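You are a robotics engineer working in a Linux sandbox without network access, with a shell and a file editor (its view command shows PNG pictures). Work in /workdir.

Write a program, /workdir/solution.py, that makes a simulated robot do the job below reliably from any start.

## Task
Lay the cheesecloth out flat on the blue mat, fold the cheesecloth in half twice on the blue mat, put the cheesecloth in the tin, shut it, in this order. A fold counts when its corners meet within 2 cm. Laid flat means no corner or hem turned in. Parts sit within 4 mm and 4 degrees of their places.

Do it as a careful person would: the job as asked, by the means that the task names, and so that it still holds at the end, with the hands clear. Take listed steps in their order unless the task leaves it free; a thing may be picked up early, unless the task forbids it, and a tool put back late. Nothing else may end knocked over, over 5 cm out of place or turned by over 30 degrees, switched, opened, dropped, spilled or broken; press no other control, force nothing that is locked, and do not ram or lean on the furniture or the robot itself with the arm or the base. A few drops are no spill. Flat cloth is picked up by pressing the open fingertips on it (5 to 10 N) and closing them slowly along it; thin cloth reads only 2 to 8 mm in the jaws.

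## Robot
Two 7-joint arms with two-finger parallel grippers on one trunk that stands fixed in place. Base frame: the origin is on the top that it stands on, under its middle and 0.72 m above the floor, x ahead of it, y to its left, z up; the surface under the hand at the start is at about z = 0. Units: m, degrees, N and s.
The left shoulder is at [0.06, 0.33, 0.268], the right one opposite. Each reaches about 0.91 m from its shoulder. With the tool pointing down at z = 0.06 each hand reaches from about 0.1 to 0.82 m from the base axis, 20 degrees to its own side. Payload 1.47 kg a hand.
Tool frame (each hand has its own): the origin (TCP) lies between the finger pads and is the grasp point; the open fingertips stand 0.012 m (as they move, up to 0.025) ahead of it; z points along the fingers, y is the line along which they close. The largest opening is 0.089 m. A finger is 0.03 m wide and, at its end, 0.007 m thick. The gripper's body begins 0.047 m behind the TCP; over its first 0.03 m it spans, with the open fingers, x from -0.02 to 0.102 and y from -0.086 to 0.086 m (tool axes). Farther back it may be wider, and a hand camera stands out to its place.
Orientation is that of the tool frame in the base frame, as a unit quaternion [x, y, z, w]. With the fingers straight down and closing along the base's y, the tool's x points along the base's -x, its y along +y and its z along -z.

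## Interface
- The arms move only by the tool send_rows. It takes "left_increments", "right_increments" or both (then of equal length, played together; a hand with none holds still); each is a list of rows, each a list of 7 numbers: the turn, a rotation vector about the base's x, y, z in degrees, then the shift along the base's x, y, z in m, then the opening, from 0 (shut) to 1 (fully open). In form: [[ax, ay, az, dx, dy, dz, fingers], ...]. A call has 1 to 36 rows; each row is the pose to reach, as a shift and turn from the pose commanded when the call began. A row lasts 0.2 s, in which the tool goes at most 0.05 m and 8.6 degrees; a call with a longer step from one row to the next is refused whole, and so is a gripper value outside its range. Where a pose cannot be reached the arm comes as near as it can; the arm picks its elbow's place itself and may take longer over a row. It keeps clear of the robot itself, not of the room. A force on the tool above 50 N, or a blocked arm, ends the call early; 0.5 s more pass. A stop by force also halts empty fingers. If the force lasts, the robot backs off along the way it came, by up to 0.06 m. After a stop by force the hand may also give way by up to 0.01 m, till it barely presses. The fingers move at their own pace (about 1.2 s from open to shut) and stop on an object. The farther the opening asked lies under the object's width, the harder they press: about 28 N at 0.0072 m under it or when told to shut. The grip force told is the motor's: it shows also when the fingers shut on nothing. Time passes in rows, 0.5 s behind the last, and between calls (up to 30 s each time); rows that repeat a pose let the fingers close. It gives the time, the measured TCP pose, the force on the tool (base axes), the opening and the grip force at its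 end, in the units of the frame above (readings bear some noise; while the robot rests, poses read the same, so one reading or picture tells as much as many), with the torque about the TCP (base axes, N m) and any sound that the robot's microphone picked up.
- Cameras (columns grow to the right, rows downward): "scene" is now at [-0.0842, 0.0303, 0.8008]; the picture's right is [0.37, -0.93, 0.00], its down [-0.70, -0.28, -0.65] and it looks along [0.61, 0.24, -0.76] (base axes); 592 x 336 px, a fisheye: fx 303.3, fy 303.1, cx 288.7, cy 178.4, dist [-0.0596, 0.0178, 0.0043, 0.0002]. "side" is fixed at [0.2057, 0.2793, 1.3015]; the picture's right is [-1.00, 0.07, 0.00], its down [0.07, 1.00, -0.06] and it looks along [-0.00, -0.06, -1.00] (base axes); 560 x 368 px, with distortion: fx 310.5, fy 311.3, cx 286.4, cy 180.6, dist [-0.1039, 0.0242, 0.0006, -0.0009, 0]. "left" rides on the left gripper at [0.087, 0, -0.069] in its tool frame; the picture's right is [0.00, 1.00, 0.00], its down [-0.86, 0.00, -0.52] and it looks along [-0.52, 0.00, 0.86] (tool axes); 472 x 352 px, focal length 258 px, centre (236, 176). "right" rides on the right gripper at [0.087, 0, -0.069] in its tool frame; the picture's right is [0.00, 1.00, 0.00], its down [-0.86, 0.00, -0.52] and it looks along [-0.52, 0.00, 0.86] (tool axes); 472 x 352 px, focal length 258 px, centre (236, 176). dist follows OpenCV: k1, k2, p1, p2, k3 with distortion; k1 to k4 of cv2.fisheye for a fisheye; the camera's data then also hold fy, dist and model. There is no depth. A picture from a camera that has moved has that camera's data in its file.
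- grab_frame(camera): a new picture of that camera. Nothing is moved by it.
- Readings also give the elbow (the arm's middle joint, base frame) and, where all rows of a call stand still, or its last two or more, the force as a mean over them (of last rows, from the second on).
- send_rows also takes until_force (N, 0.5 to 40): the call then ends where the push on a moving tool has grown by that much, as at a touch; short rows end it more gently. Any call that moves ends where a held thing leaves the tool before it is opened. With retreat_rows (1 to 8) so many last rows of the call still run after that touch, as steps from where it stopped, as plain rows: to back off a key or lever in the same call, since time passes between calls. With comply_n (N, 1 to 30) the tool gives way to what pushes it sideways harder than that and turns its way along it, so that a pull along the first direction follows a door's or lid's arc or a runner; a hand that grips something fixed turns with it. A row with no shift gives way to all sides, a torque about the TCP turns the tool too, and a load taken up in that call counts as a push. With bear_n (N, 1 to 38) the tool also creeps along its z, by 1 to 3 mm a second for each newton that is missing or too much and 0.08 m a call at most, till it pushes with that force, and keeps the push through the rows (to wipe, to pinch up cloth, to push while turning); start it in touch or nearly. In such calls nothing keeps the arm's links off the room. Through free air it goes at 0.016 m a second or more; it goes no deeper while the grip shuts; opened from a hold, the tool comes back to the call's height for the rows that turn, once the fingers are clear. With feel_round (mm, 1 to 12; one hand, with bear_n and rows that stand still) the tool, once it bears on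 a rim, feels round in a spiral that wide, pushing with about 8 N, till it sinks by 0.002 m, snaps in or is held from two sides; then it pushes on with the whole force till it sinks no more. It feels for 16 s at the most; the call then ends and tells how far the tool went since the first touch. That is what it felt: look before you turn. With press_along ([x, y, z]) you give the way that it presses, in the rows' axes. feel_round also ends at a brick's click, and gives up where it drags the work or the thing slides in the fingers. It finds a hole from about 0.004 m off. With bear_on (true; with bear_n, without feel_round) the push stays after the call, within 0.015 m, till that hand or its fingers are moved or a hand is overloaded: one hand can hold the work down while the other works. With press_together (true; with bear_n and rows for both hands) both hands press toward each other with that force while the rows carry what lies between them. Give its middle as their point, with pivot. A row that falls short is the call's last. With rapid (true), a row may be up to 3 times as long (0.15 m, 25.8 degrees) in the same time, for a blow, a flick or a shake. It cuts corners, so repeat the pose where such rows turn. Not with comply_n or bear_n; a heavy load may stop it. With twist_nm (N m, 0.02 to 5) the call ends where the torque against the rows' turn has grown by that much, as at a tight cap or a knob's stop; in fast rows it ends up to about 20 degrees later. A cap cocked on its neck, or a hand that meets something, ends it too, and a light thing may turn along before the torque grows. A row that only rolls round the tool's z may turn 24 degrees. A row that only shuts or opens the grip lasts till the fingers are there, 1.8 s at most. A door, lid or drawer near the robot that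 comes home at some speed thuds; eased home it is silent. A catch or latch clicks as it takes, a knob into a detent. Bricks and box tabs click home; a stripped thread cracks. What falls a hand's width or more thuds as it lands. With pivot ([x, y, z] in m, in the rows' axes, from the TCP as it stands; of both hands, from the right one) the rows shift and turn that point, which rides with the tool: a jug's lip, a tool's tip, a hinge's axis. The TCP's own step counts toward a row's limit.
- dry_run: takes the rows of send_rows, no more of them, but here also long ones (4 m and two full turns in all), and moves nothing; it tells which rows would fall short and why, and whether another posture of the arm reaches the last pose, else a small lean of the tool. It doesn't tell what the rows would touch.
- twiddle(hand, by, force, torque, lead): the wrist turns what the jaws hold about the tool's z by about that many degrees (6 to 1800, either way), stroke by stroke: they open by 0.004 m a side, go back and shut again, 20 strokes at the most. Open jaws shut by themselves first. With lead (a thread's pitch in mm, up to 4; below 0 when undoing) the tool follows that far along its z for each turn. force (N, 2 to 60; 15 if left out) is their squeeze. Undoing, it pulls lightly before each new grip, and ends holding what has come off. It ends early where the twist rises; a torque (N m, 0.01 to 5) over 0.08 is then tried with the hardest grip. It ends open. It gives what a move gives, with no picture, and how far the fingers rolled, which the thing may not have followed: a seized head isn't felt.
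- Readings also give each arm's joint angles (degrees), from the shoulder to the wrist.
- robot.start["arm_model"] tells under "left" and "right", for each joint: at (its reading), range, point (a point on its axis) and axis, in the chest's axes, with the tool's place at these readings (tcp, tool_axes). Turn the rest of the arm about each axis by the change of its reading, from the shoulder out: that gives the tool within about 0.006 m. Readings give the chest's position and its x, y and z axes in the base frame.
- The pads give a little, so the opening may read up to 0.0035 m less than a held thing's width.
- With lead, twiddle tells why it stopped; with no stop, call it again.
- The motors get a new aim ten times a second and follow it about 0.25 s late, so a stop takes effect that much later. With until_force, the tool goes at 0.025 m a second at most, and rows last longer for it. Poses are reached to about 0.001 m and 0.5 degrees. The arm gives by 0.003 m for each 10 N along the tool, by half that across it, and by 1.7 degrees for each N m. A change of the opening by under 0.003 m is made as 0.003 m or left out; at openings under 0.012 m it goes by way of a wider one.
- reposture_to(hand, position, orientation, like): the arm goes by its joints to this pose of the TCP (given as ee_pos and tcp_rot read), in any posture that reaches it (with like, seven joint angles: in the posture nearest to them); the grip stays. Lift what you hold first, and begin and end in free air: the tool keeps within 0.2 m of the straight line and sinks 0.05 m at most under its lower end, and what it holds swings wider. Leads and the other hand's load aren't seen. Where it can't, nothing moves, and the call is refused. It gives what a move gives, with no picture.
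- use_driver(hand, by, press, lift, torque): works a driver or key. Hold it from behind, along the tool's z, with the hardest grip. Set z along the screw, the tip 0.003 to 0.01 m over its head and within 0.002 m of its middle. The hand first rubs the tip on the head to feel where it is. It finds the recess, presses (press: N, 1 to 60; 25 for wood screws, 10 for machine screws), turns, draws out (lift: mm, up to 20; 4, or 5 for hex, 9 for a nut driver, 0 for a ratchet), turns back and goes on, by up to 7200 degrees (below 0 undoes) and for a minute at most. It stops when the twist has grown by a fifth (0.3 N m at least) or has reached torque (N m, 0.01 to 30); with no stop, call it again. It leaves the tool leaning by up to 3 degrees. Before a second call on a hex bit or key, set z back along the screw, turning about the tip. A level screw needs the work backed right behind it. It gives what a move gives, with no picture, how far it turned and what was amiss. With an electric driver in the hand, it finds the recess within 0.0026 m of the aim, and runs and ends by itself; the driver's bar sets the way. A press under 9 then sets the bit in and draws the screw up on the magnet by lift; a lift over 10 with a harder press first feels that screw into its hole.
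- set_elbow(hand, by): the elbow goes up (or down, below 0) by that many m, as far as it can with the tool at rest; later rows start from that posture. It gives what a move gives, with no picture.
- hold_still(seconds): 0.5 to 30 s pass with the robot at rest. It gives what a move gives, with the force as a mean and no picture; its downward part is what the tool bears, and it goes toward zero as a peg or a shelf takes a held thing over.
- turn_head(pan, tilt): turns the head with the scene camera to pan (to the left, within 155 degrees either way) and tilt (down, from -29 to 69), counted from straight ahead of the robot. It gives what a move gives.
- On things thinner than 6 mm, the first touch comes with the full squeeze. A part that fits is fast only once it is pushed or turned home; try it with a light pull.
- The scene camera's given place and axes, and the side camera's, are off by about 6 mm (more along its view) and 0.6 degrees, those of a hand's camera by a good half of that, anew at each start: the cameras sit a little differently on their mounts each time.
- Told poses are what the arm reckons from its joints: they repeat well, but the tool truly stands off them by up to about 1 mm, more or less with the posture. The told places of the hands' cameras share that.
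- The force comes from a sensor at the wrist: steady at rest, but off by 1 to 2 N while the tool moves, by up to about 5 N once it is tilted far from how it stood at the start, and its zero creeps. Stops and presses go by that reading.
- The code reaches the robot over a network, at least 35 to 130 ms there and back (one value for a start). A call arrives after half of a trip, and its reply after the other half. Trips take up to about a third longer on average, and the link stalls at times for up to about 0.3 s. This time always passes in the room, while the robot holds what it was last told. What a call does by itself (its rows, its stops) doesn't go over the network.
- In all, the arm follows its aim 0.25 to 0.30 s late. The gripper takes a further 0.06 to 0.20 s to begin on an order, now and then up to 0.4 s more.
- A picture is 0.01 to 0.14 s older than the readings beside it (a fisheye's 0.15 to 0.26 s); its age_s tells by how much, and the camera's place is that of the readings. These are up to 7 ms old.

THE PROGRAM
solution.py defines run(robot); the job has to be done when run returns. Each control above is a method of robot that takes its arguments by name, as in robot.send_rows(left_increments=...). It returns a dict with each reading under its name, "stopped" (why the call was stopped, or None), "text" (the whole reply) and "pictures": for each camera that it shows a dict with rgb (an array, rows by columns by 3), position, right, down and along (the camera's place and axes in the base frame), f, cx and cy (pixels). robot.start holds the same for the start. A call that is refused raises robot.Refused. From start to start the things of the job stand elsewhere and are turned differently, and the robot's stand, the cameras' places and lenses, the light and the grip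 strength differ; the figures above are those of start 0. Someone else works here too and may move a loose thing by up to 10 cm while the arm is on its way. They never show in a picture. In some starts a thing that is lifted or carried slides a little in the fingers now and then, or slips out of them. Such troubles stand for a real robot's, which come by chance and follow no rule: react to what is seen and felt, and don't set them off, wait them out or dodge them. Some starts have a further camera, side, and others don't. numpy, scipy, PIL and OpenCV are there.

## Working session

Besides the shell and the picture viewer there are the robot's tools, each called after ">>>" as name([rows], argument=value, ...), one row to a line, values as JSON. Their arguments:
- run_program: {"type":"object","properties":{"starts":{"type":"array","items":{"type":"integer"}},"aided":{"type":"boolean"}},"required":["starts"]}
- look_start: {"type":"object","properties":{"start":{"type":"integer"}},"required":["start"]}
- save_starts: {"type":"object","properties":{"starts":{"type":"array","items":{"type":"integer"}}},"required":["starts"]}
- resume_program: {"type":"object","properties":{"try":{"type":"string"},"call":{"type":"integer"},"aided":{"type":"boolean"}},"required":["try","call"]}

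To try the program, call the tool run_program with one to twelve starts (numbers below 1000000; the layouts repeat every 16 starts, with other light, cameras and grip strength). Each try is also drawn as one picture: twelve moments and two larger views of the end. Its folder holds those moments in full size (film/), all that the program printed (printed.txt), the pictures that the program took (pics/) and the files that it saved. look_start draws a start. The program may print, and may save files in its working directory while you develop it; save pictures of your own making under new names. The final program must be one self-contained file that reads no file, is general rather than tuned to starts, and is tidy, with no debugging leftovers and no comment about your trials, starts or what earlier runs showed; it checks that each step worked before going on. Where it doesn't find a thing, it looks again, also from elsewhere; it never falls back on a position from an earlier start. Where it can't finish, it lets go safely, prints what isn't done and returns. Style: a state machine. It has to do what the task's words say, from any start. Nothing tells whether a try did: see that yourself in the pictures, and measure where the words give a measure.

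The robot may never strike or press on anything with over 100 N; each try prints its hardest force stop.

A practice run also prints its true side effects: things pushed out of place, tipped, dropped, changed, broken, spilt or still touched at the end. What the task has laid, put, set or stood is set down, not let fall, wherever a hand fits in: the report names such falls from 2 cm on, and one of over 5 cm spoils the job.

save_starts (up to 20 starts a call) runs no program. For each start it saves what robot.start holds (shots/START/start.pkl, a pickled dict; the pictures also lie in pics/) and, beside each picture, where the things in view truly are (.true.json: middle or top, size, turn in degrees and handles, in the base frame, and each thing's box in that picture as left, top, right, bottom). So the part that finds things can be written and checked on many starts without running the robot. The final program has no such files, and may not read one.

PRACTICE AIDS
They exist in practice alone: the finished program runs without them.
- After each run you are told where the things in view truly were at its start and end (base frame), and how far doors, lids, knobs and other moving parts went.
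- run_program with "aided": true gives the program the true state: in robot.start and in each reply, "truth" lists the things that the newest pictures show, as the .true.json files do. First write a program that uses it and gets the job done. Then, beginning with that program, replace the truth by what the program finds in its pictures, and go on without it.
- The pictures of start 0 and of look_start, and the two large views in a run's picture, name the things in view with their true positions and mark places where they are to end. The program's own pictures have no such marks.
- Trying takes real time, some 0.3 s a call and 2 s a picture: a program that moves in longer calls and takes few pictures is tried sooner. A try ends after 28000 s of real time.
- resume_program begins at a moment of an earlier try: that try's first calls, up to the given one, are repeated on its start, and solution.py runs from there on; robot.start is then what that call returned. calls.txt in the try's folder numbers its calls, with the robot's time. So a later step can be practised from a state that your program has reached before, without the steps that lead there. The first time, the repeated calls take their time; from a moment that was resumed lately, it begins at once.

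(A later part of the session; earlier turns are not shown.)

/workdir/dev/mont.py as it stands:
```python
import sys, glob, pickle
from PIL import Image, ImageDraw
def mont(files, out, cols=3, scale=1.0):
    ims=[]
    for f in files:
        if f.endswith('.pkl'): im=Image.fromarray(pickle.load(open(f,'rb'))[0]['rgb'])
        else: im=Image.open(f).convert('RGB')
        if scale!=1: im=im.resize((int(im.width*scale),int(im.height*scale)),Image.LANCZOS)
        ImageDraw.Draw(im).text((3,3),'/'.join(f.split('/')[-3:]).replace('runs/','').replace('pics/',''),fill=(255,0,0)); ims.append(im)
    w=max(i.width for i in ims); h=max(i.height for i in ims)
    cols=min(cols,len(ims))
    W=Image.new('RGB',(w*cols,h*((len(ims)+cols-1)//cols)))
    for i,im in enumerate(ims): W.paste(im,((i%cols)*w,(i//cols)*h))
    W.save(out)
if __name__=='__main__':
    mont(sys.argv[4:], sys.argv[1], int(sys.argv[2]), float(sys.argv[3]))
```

View /workdir/pics/a.png

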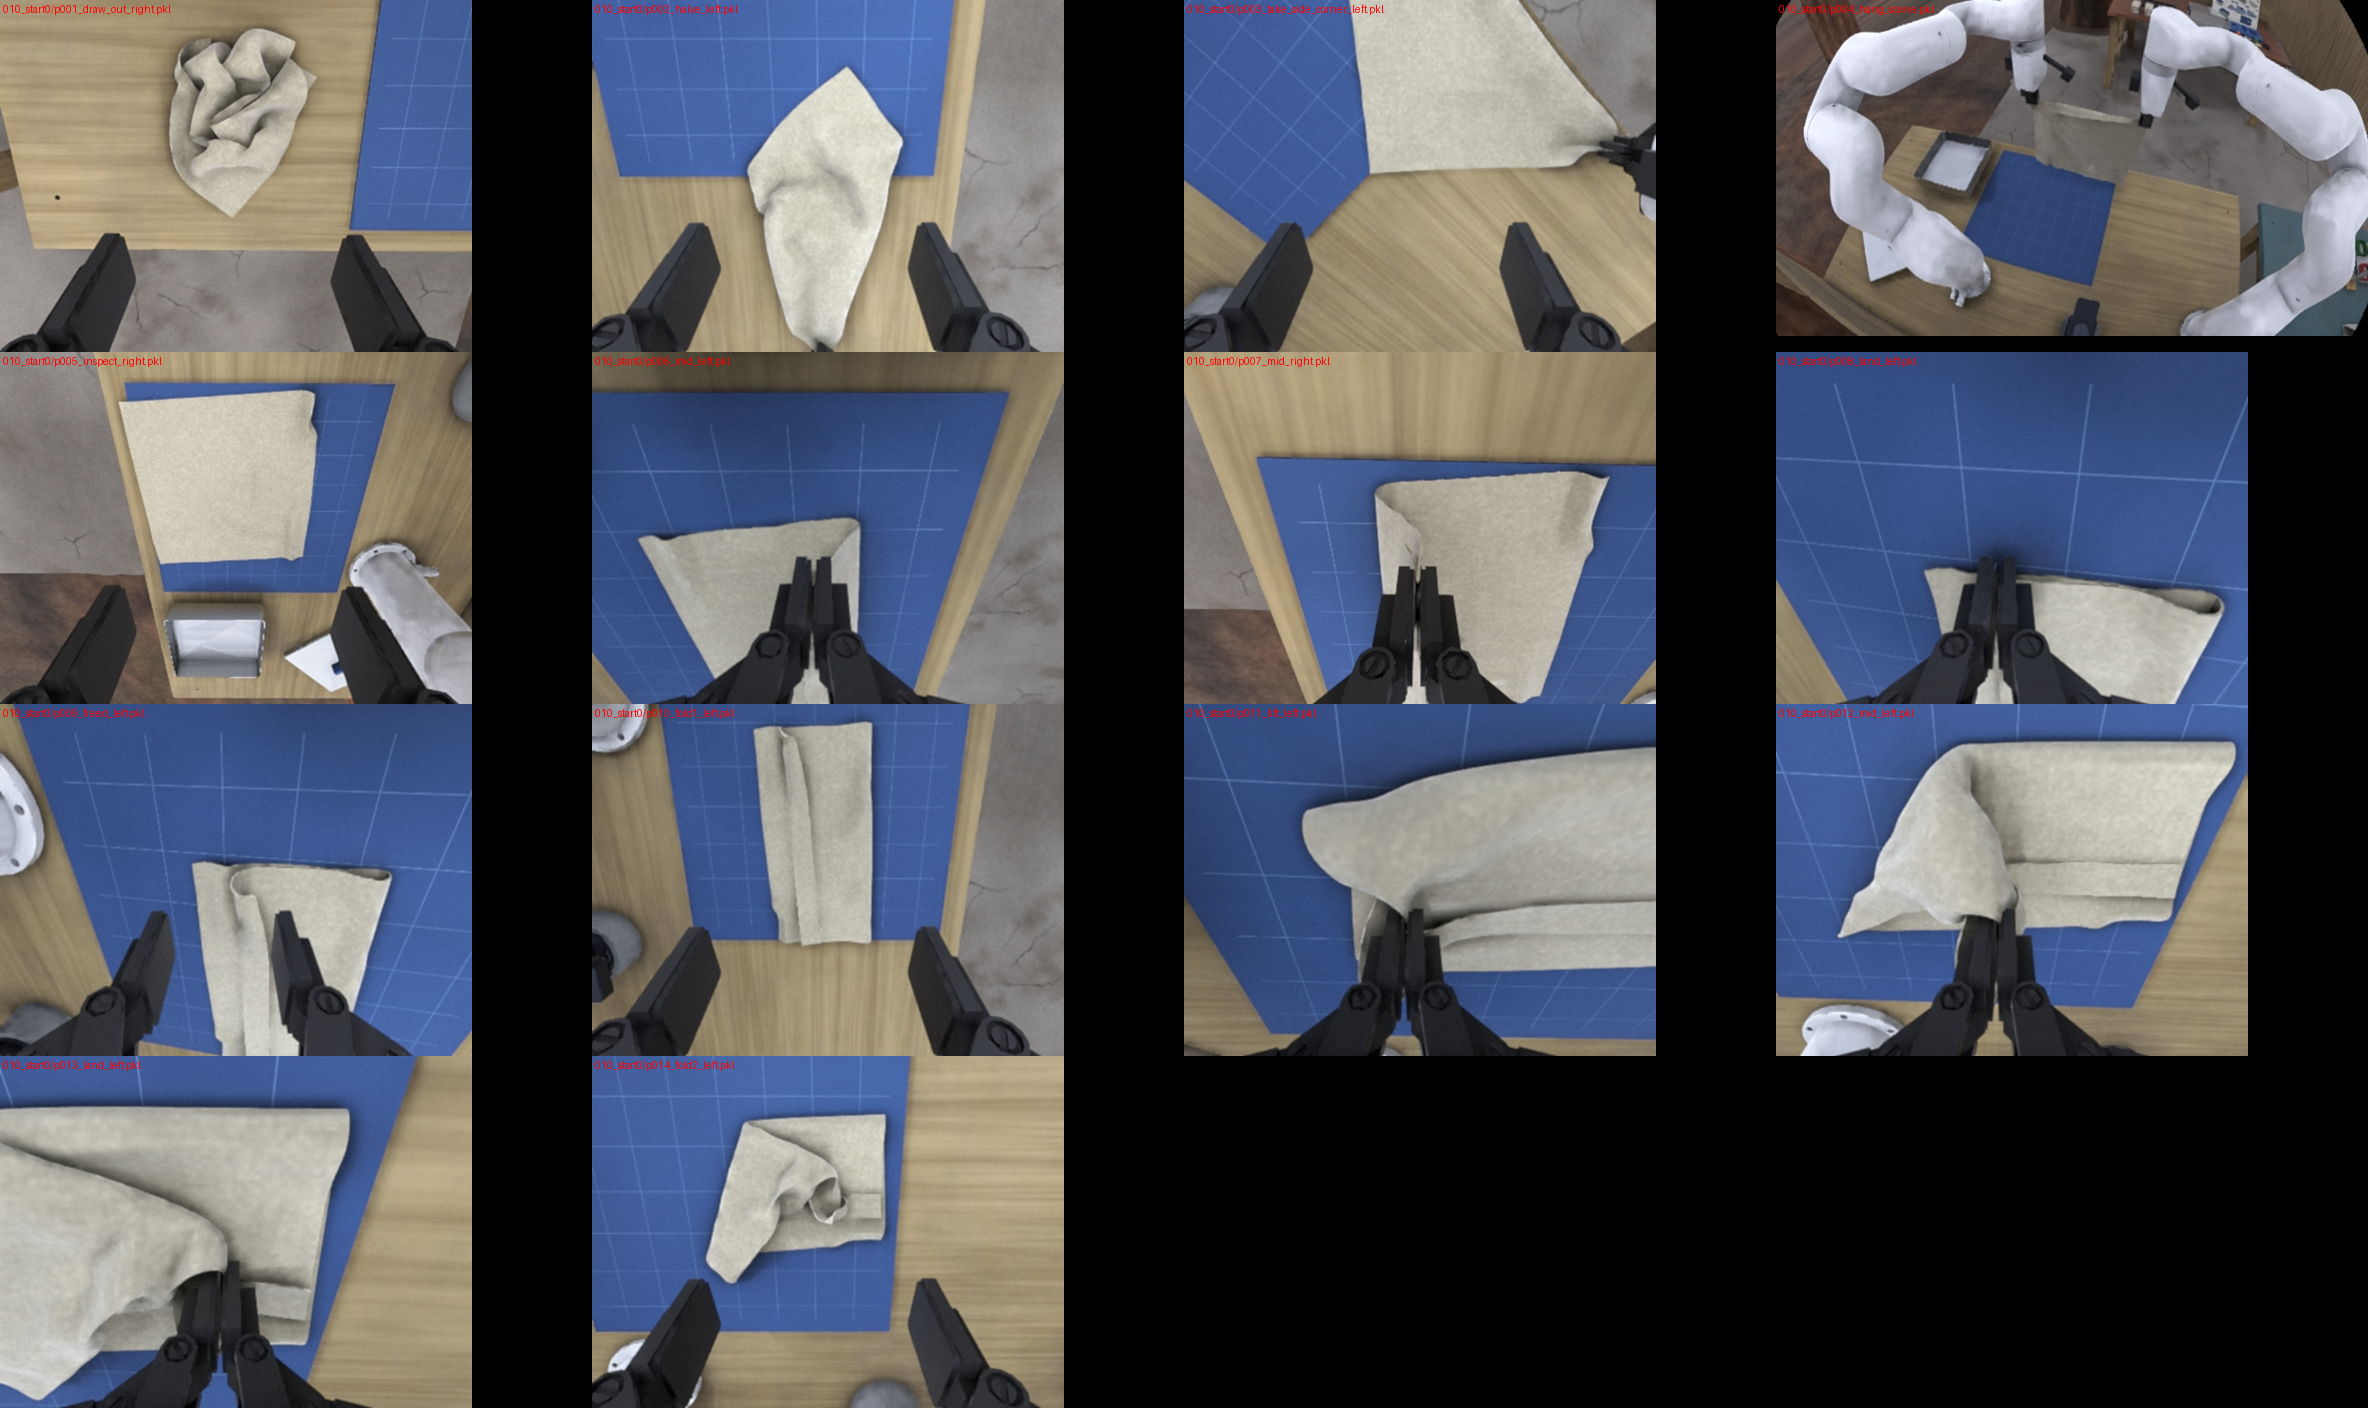

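```bash
cd /workdir; for s in 0 1 2 3 4 13; do echo == $s; grep -E "send_rows pinch<|stretch|move<pinch<fold2" runs/010_start$s/moves.txt | sed -E 's/J\[[^]]*\]//g' | cut -c1-200; done;  for s in 4 13; do grep -E "pic" runs/010_start$s/log.txt | tail -10 | cut -c1-170; done; python3 dev/mont.py pics/a.png 4 1.0 runs/010_start{2,4,13}/p0{05,10,11,12}*.pkl runs/010_start3/p002*.pkl
```

```text
== 0
19.5 +8.8 send_rows pinch<draw_out<run | r [ 0.478 -0.157  0.001] -129 [0. 0.] g2.9  F[0.2, -0.4, 7.1]
43.3 +8.4 send_rows pinch<halve<run | l [0.431 0.068 0.004] -140 [ 0. -0.] g2.9  F[-0.7, 0.2, 7.8]
48.3 +2.4 send_rows move<stretch<halve | l [0.35  0.183 0.261] -135 [-0. -0.] g2.9  F[0.1, -2.6, 0.0] | r [ 0.35  -0.183  0.26 ] -225 [-0.  0.] g2.9  F[0.1, 2.5, -0.2] stopped in row 9 (right hand): t
68.9 +4.6 send_rows pinch<take_side_corner<run | l [0.324 0.013 0.004] -222 [0. 0.] g2.3  F[0.9, -0.9, 5.3]
74.3 +2.0 send_rows move<stretch<lay | l [0.465 0.253 0.29 ] -270 [ 0. -0.] g2.3  F[0.2, -1.9, -0.1] | r [ 0.465 -0.034  0.291] -270 [ 0. -0.] g2.9  F[-0.4, 2.1, -0.3] stopped in row 7 (left hand): th
101.7 +8.4 send_rows pinch<fold1<run | l [0.496 0.322 0.004] -90 [ 0. -0.] g2.3  F[-0.2, -0.3, 7.0] | r [0.504 0.041 0.004] -269 [0. 0.] g2.9  F[-0.4, 0.2, 7.0]
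121.9 +1.4 send_rows move<pinch<fold2 | l [0.315 0.271 0.057] -177 [-5. -0.] g39.7  F[-0.3, 0.1, -0.1]
123.1 +1.2 send_rows move<pinch<fold2 | l [0.316 0.27  0.006] -177 [-5. -1.] g39.7  F[-0.1, 0.1, 0.7]
131.7 +8.6 send_rows pinch<fold2<run | l [0.318 0.27  0.006] -177 [-5. -0.] g2.3  F[-0.1, 0.2, 6.9]
132.6 +0.9 send_rows move<pinch<fold2 | l [0.313 0.271 0.029] -177 [-5. -0.] g2.3  F[0.2, 0.0, -0.2]
== 1
18.7 +8.6 send_rows pinch<draw_out<run | r [ 0.342 -0.146  0.001] -153 [0. 0.] g2.9  F[0.0, 0.5, 6.4]
39.7 +4.6 send_rows pinch<halve<run | l [0.406 0.05  0.005] -181 [ 0. -1.] g2.6  F[-0.8, -4.7, 7.3]
44.9 +2.2 send_rows move<stretch<halve | l [0.35  0.177 0.261] -135 [-0. -0.] g2.6  F[0.0, -2.7, -0.2] | r [ 0.35  -0.177  0.26 ] -225 [-0.  0.] g2.9  F[0.1, 2.4, -0.3] stopped in row 8 (right hand): 
69.6 +8.5 send_rows pinch<take_side_corner<run | l [0.239 0.02  0.001] -228 [ 1. -0.] g2.9  F[1.3, 0.2, 6.2]
75.1 +1.8 send_rows move<stretch<lay | l [0.366 0.299 0.29 ] -270 [-5. -0.] g2.9  F[0.4, -1.1, -0.1] | r [0.366 0.022 0.291] -270 [0. 0.] g2.9  F[0.0, 0.6, -0.3] stopped in row 6 (left hand): the forc
== 2
19.0 +8.7 send_rows pinch<draw_out<run | r [ 0.343 -0.232  0.001] -167 [-0.  0.] g2.8  F[-0.1, -0.4, 6.9]
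47.1 +13.2 send_rows pinch<halve<run | l [0.405 0.063 0.004] -137 [ 0. -0.] g2.8  F[0.1, -1.1, 5.5]
52.4 +2.3 send_rows move<stretch<halve | l [0.35  0.182 0.26 ] -135 [-1. -0.] g2.8  F[-0.3, -2.1, 0.0] | r [ 0.35  -0.181  0.26 ] -225 [-0.  0.] g2.8  F[-0.1, 2.3, 0.1] stopped in row 8 (left hand): t
78.2 +8.9 send_rows pinch<take_side_corner<run | l [ 0.277 -0.     0.001] -222 [ 0. -0.] g2.8  F[0.5, -0.3, 5.5]
83.9 +1.9 send_rows move<stretch<lay | l [0.415 0.297 0.29 ] -270 [-0.  0.] g2.8  F[-0.7, -2.1, 0.4] | r [0.415 0.023 0.291] -270 [-0.  0.] g2.8  F[-0.2, 1.8, 0.3] stopped in row 6 (right hand): the f
114.3 +8.7 send_rows pinch<fold1<run | l [0.441 0.345 0.004] -74 [ 0. -0.] g2.8  F[0.2, -1.1, 6.3] | r [0.438 0.081 0.004] -271 [0. 0.] g2.8  F[-1.1, -0.3, 7.0]
135.5 +1.4 send_rows move<pinch<fold2 | l [0.277 0.341 0.057] -171 [-15.  -2.] g40.9  F[-0.4, -0.4, 0.4]
136.7 +1.2 send_rows move<pinch<fold2 | l [0.277 0.341 0.007] -171 [-15.  -2.] g40.9  F[-0.2, -0.5, 5.5]
140.6 +3.9 send_rows pinch<fold2<run | l [0.278 0.341 0.008] -171 [-15.  -2.] g7.1  F[-1.1, -0.2, 9.4]
142.2 +1.6 send_rows move<pinch<fold2 | l [0.276 0.341 0.029] -171 [-15.  -2.] g6.5  F[-0.2, -0.4, 0.3]
== 3
23.4 +13.3 send_rows pinch<draw_out<run | r [ 0.44  -0.119  0.001] -154 [0. 0.] g2.9  F[-0.4, 0.2, 7.1]
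50.0 +8.5 send_rows pinch<halve<run | l [0.431 0.036 0.002] -201 [-0. -0.] g0.0  F[-0.2, 0.4, 5.9]
== 4
18.2 +8.0 send_rows pinch<draw_out<run | r [ 0.434 -0.178  0.001] -170 [0. 0.] g2.7  F[-0.6, -0.6, 8.2]
41.0 +7.8 send_rows pinch<halve<run | l [0.428 0.065 0.004] -136 [-0. -0.] g2.7  F[-0.8, 1.4, 8.0]
46.2 +2.3 send_rows move<stretch<halve | l [0.35  0.181 0.261] -135 [-0. -0.] g2.7  F[0.6, -2.6, 0.2] | r [ 0.35  -0.182  0.26 ] -225 [-0.  0.] g2.7  F[-0.3, 2.8, 0.0] stopped in row 8 (right hand): t
80.7 +17.8 send_rows pinch<take_side_corner<run | l [0.322 0.006 0.001] -225 [ 0. -0.] g2.7  F[0.3, -0.5, 5.9]
87.1 +1.9 send_rows move<stretch<lay | l [0.466 0.3   0.29 ] -270 [-0. -0.] g2.7  F[0.0, -2.0, 0.1] | r [0.464 0.019 0.29 ] -270 [-0.  0.] g2.7  F[0.1, 1.8, 0.0] stopped in row 7 (right hand): the for
118.6 +8.2 send_rows pinch<fold1<run | l [0.493 0.358 0.004] -83 [ 0. -0.] g2.4  F[-0.3, -0.7, 7.3] | r [0.493 0.085 0.004] -272 [0. 0.] g2.7  F[-0.1, -0.2, 7.0]
139.5 +1.4 send_rows move<pinch<fold2 | l [0.314 0.337 0.057] -178 [-5. -0.] g39.4  F[0.3, 0.2, 0.0]
140.8 +1.3 send_rows move<pinch<fold2 | l [0.314 0.337 0.007] -177 [-5. -0.] g39.4  F[-0.2, 0.3, 0.2]
145.2 +4.4 send_rows pinch<fold2<run | l [0.315 0.336 0.007] -178 [-5.  0.] g2.7  F[-0.4, -1.5, 5.6]
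146.0 +0.8 send_rows move<pinch<fold2 | l [0.312 0.337 0.029] -177 [-5. -0.] g2.4  F[0.2, 0.1, -0.1]
== 13
18.3 +8.5 send_rows pinch<draw_out<run | r [ 0.365 -0.177  0.001] -150 [1. 0.] g2.8  F[-0.4, 1.3, 6.9]
41.9 +8.6 send_rows pinch<halve<run | l [0.406 0.054 0.004] -132 [ 1. -0.] g2.8  F[-0.2, -0.4, 4.9]
47.4 +2.6 send_rows move<stretch<halve | l [0.351 0.19  0.26 ] -135 [0. 0.] g2.8  F[-0.3, -2.2, -0.6] | r [ 0.35 -0.19  0.26] -225 [-0.  0.] g2.8  F[-0.1, 2.6, 0.0] stopped in row 10 (right hand): the
73.3 +8.8 send_rows pinch<take_side_corner<run | l [ 0.291 -0.003  0.004] -226 [0. 0.] g2.8  F[0.6, 1.9, 7.0]
78.6 +1.8 send_rows move<stretch<lay | l [0.415 0.195 0.29 ] -270 [-0.  0.] g2.8  F[-0.4, -1.6, -0.6] | r [ 0.415 -0.075  0.29 ] -270 [0. 0.] g2.8  F[-0.3, 1.9, 0.1] stopped in row 6 (left hand): the 
109.6 +8.6 send_rows pinch<fold1<run | l [0.443 0.246 0.004] -85 [0. 0.] g2.8  F[-1.4, 0.2, 7.0] | r [ 0.443 -0.026  0.004] -272 [0. 0.] g2.8  F[-0.9, -1.1, 8.3]
130.7 +1.4 send_rows move<pinch<fold2 | l [0.319 0.247 0.057] -181 [-0. -0.] g39.9  F[-0.3, 0.3, -0.3]
131.9 +1.2 send_rows move<pinch<fold2 | l [0.319 0.248 0.007] -181 [0. 0.] g39.9  F[-0.2, 0.1, -0.7]
139.7 +7.8 send_rows pinch<fold2<run | l [0.321 0.248 0.004] -181 [0. 0.] g2.8  F[-0.4, 1.5, 9.3]
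140.6 +0.9 send_rows move<pinch<fold2 | l [0.316 0.249 0.03 ] -180 [-0.  0.] g2.8  F[-0.2, 0.0, -0.6]
101.9 pic 5 inspect own [[0.245, 0.356, 0.004], [0.51, 0.361, 0.009], [0.511, 0.066, 0.006], [0.27, 0.073, 0.004]] open 0.89 top 0.028
122.5 pic 6 mid own [[0.245, 0.355, 0.004], [0.383, 0.359, 0.085], [0.382, 0.065, 0.085], [0.285, 0.076, 0.004]] open 0.55 top 0.099
122.5 pic 7 mid own [[0.245, 0.355, 0.004], [0.383, 0.359, 0.085], [0.382, 0.065, 0.084], [0.285, 0.076, 0.004]] open 0.55 top 0.099
125.0 pic 8 land own [[0.244, 0.356, 0.004], [0.291, 0.359, 0.011], [0.33, 0.068, 0.01], [0.285, 0.076, 0.004]] open 0.47 top 0.026
128.0 pic 9 freed own [[0.244, 0.356, 0.004], [0.293, 0.361, 0.023], [0.347, 0.071, 0.01], [0.285, 0.076, 0.004]] open 0.47 top 0.025
134.6 pic 10 fold1 own [[0.244, 0.356, 0.004], [0.293, 0.361, 0.023], [0.347, 0.071, 0.01], [0.285, 0.076, 0.004]] open 0.47 top 0.025
146.0 pic 11 lift own [[0.257, 0.378, 0.004], [0.285, 0.363, 0.042], [0.35, 0.092, 0.008], [0.289, 0.093, 0.004]] open 0.42 top 0.058
148.2 pic 12 mid own [[0.342, 0.271, 0.004], [0.287, 0.246, 0.097], [0.35, 0.092, 0.009], [0.289, 0.093, 0.004]] open 0.29 top 0.111
151.2 pic 13 land own [[0.347, 0.22, 0.031], [0.298, 0.155, 0.04], [0.342, 0.092, 0.029], [0.289, 0.093, 0.004]] open 0.22 top 0.051
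156.9 pic 14 fold2 own [[0.332, 0.243, 0.035], [0.301, 0.164, 0.054], [0.344, 0.1, 0.017], [0.29, 0.103, 0.004]] open 0.23 top 0.054
94.7 pic 5 inspect own [[0.18, 0.255, 0.004], [0.463, 0.261, 0.005], [0.462, -0.035, 0.01], [0.221, -0.028, 0.004]] open 0.93 top 0.025
113.9 pic 6 mid own [[0.241, 0.258, 0.004], [0.386, 0.259, 0.088], [0.386, -0.037, 0.087], [0.236, -0.03, 0.004]] open 0.61 top 0.1
113.9 pic 7 mid own [[0.241, 0.258, 0.004], [0.386, 0.259, 0.088], [0.386, -0.037, 0.087], [0.236, -0.03, 0.004]] open 0.61 top 0.1
116.3 pic 8 land own [[0.242, 0.259, 0.004], [0.287, 0.264, 0.012], [0.282, -0.032, 0.012], [0.24, -0.032, 0.004]] open 0.5 top 0.024
119.3 pic 9 freed own [[0.242, 0.259, 0.004], [0.296, 0.263, 0.023], [0.293, -0.032, 0.009], [0.24, -0.032, 0.004]] open 0.5 top 0.025
125.8 pic 10 fold1 own [[0.242, 0.259, 0.004], [0.296, 0.263, 0.023], [0.293, -0.032, 0.009], [0.24, -0.032, 0.004]] open 0.5 top 0.025
140.6 pic 11 lift own [[0.244, 0.276, 0.004], [0.299, 0.27, 0.052], [0.292, -0.016, 0.008], [0.237, -0.015, 0.004]] open 0.49 top 0.052
142.9 pic 12 mid own [[0.225, 0.229, 0.005], [0.298, 0.125, 0.114], [0.29, -0.017, 0.011], [0.237, -0.015, 0.004]] open 0.39 top 0.114
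145.3 pic 13 land own [[0.212, 0.137, 0.004], [0.299, 0.02, 0.045], [0.294, -0.018, 0.012], [0.236, -0.015, 0.004]] open 0.3 top 0.045
150.1 pic 14 fold2 own [[0.208, 0.135, 0.004], [0.313, -0.016, 0.01], [0.297, -0.018, 0.008], [0.236, -0.015, 0.004]] open 0.32 top 0.041
```

View /workdir/pics/a.png

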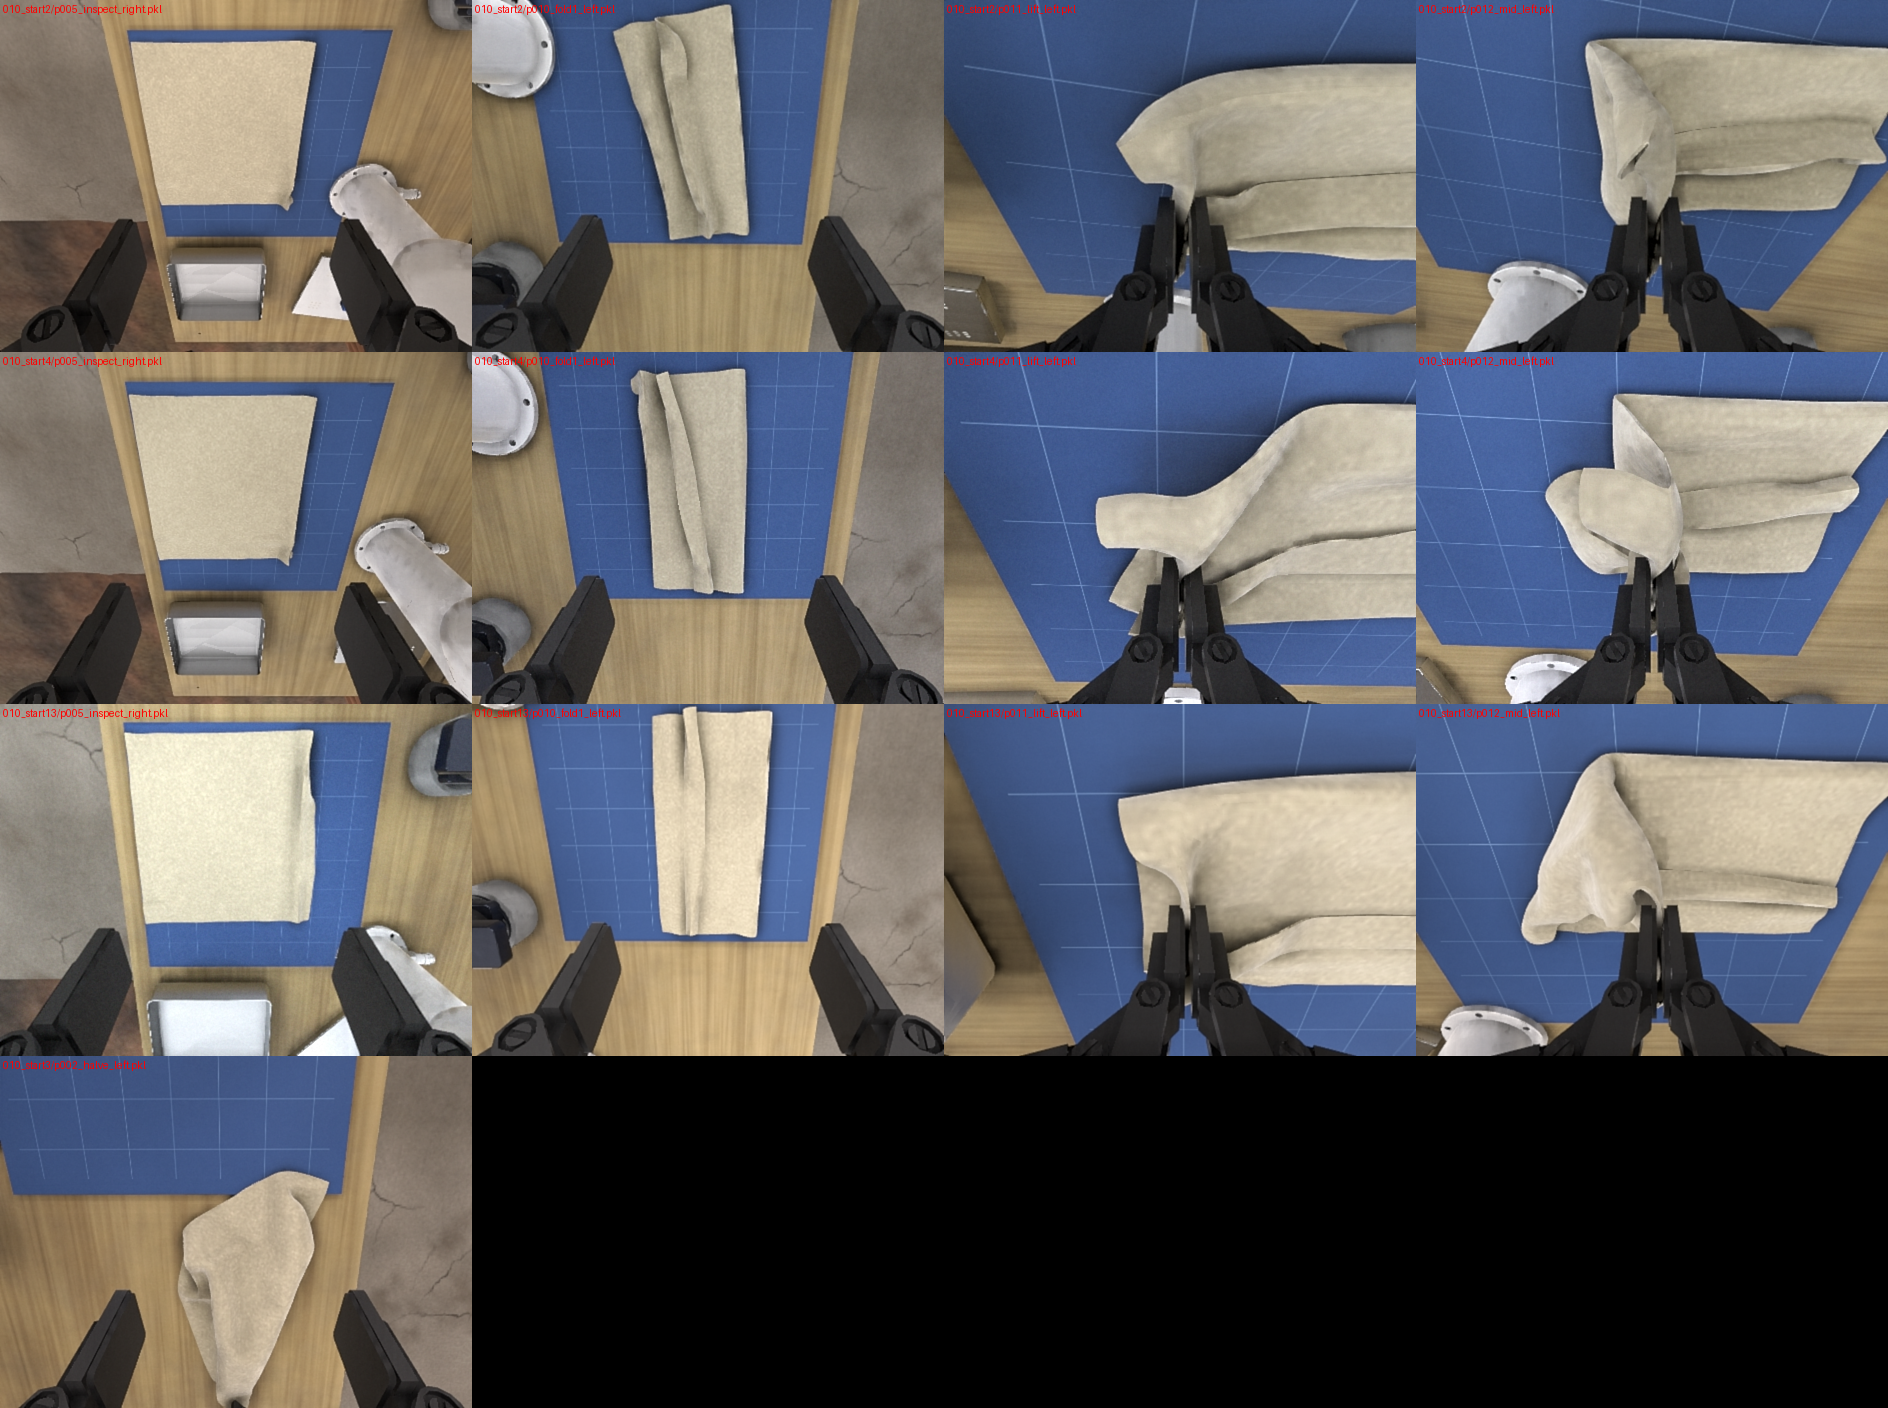

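```bash
cd /workdir; ls; ls runs; wc -l src/*; cat build.sh; cat src/a_geo.py
```

```text
build.sh
dev
pics
runs
shots
solution.py
src
start0
002_start0
003_start0
003_start1
003_start2
003_start3
003_start4
003_start5
003_start6
003_start7
004_start1
005_start0
005_start16
005_start19
005_start3
005_start32
005_start35
005_start4
005_start48
005_start5
005_start51
005_start6
005_start7
006_start0
006_start3
006_start4
006_start5
006_start6
006_start7
007_start0
007_start16
007_start32
007_start48
007_start64
007_start80
008_start0
008_start1
008_start2
008_start3
008_start4
008_start6
009_start0
009_start1
009_start13
009_start2
009_start3
009_start4
010_start0
010_start1
010_start13
010_start2
010_start3
010_start4
  131 src/a_geo.py
  149 src/b_body.py
  173 src/c_see.py
  162 src/d_job.py
   67 src/x1.py
   47 src/z_dev.py
  729 total
cat src/a_geo.py src/b_body.py src/c_see.py src/d_job.py src/z_dev.py src/$1.py > solution.py
"""Lays a cheesecloth flat on the mat, folds it twice, puts it in the tin and shuts the tin."""
import math
from dataclasses import dataclass

import cv2
import numpy as np
from scipy import ndimage, optimize
from scipy.spatial.transform import Rotation

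HANDS = ('left', 'right')
SHOULDER = {'left': np.array([0.06, 0.33]), 'right': np.array([0.06, -0.33])}
JAW = 0.0887                                # widest opening
TIPS = 0.025                                # from the TCP to the shut fingertips
EYE = np.array([0.087, 0.0, -0.069])        # the hand camera in the tool frame
UP = np.array([0.0, 0.0, 1.0])
FINGERS_DOWN = Rotation.from_quat([0, 1, 0, 0])


class Setback(Exception):
    """A step did not go as planned; the job looks again and goes on from what it sees."""


# ---------------------------------------------------------------- geometry

def unit(degrees):
    return np.array([math.cos(math.radians(degrees)), math.sin(math.radians(degrees))])


def heading(v):
    return math.degrees(math.atan2(v[1], v[0]))


def wrap(degrees, period=360):
    return (degrees + period / 2) % period - period / 2


def length(v):
    return float(np.linalg.norm(v))


def direction(v):
    return v / length(v)


def cross(a, b):
    return a[..., 0] * b[..., 1] - a[..., 1] * b[..., 0]


def azimuth(hand, point):
    return heading(np.asarray(point)[:2] - SHOULDER[hand])


def wrist_yaw(hand, point, yaw):
    """The same yaw, counted within the range that the wrist has at that point."""
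    middle = azimuth(hand, point) - 180
    return middle + wrap(yaw - middle)


class Pose:
    """A tool pose. The jaws close along yaw + 90 and the camera stands toward yaw + 180.
    lean is a level vector that says where the fingertips point; its length is in degrees."""

    def __init__(self, pos, yaw, lean=(0, 0)):
        self.pos, self.yaw, self.lean = np.array(pos, float), float(yaw), np.array(lean, float)
        self.rot = Rotation.from_rotvec([self.lean[1], -self.lean[0], 0], degrees=True) \
            * Rotation.from_euler('z', self.yaw, degrees=True) * FINGERS_DOWN

    @classmethod
    def placing(cls, tool_point, place, yaw, lean=(0, 0)):
        """The pose that brings a point of the tool to a place."""
        pose = cls(place, yaw, lean)
        return pose.moved(-pose.rot.apply(tool_point))

    @classmethod
    def tips_at(cls, place, yaw, lean=(0, 0)):
        return cls.placing([0, 0, TIPS], place, yaw, lean)

    @property
    def tips(self):
        return self.pos + self.rot.apply([0, 0, TIPS])

    def moved(self, shift):
        return Pose(self.pos + shift, self.yaw, self.lean)

    def toward(self, other, share):
        return Pose(self.pos + (other.pos - self.pos) * share, self.yaw + (other.yaw - self.yaw) * share,
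                    self.lean + (other.lean - self.lean) * share)

    def angle_to(self, other):
        return math.degrees((other.rot * self.rot.inv()).magnitude())


class ArmModel:
    """Foresees the joint angles and the elbow's place, which the robot picks by itself."""

    def __init__(self, hand, model, chest):
        self.hand, self.zero = hand, np.radians(model['at'])
        self.points, self.tcp = np.array(model['point']) + chest, np.array(model['tcp']) + chest
        self.axes = np.array([direction(np.array(axis)) for axis in model['axis']])
        self.tool = np.array(model['tool_axes']).T

    def forward(self, joints):
        """The TCP, the tool's axes, and a point on and the axis of each joint."""
        turn, shift, points, axes = np.eye(3), np.zeros(3), [], []
        for point, axis, angle in zip(self.points, self.axes, joints - self.zero):
            points.append(turn @ point + shift)
            axes.append(turn @ axis)
            step = cv2.Rodrigues(axis * angle)[0]
            turn, shift = turn @ step, shift + turn @ (point - step @ point)
        return turn @ self.tcp + shift, turn @ self.tool, np.array(points), np.array(axes)

    def solve(self, joints, pose, steps, movable=1.0):
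        """The joints (degrees) that reach the pose with the least change, the elbow, and what error is left."""
        joints, goal = np.radians(joints), pose.rot.as_matrix()
        for _ in range(steps):
            tcp, tool, points, axes = self.forward(joints)
            error = np.r_[pose.pos - tcp, 0.3 * cv2.Rodrigues(goal @ tool.T)[0].ravel()]
            if length(error) < 5e-4:
                break
            jacobian = np.vstack([np.cross(axes, tcp - points).T, 0.3 * axes.T]) * movable
            change = jacobian.T @ np.linalg.solve(jacobian @ jacobian.T + 1e-5 * np.eye(6), error)
            joints = joints + change / max(1, length(change) / 0.6)
        return np.degrees(joints), points[3], length(error)

    def upright(self, pose):
        """The posture for a pose that has the elbow straight above the line from shoulder to wrist."""
        side = -1 if self.hand == 'left' else 1
        bearing = azimuth(self.hand, pose.pos - pose.rot.apply([0, 0, 0.25]))
        guess = [side * bearing, 0, 0, 120, 0, 60, -side * (pose.yaw - bearing + 180)]
        return self.solve(guess, pose, 14, np.array([1, 1, 0, 1, 1, 1, 1]))
```

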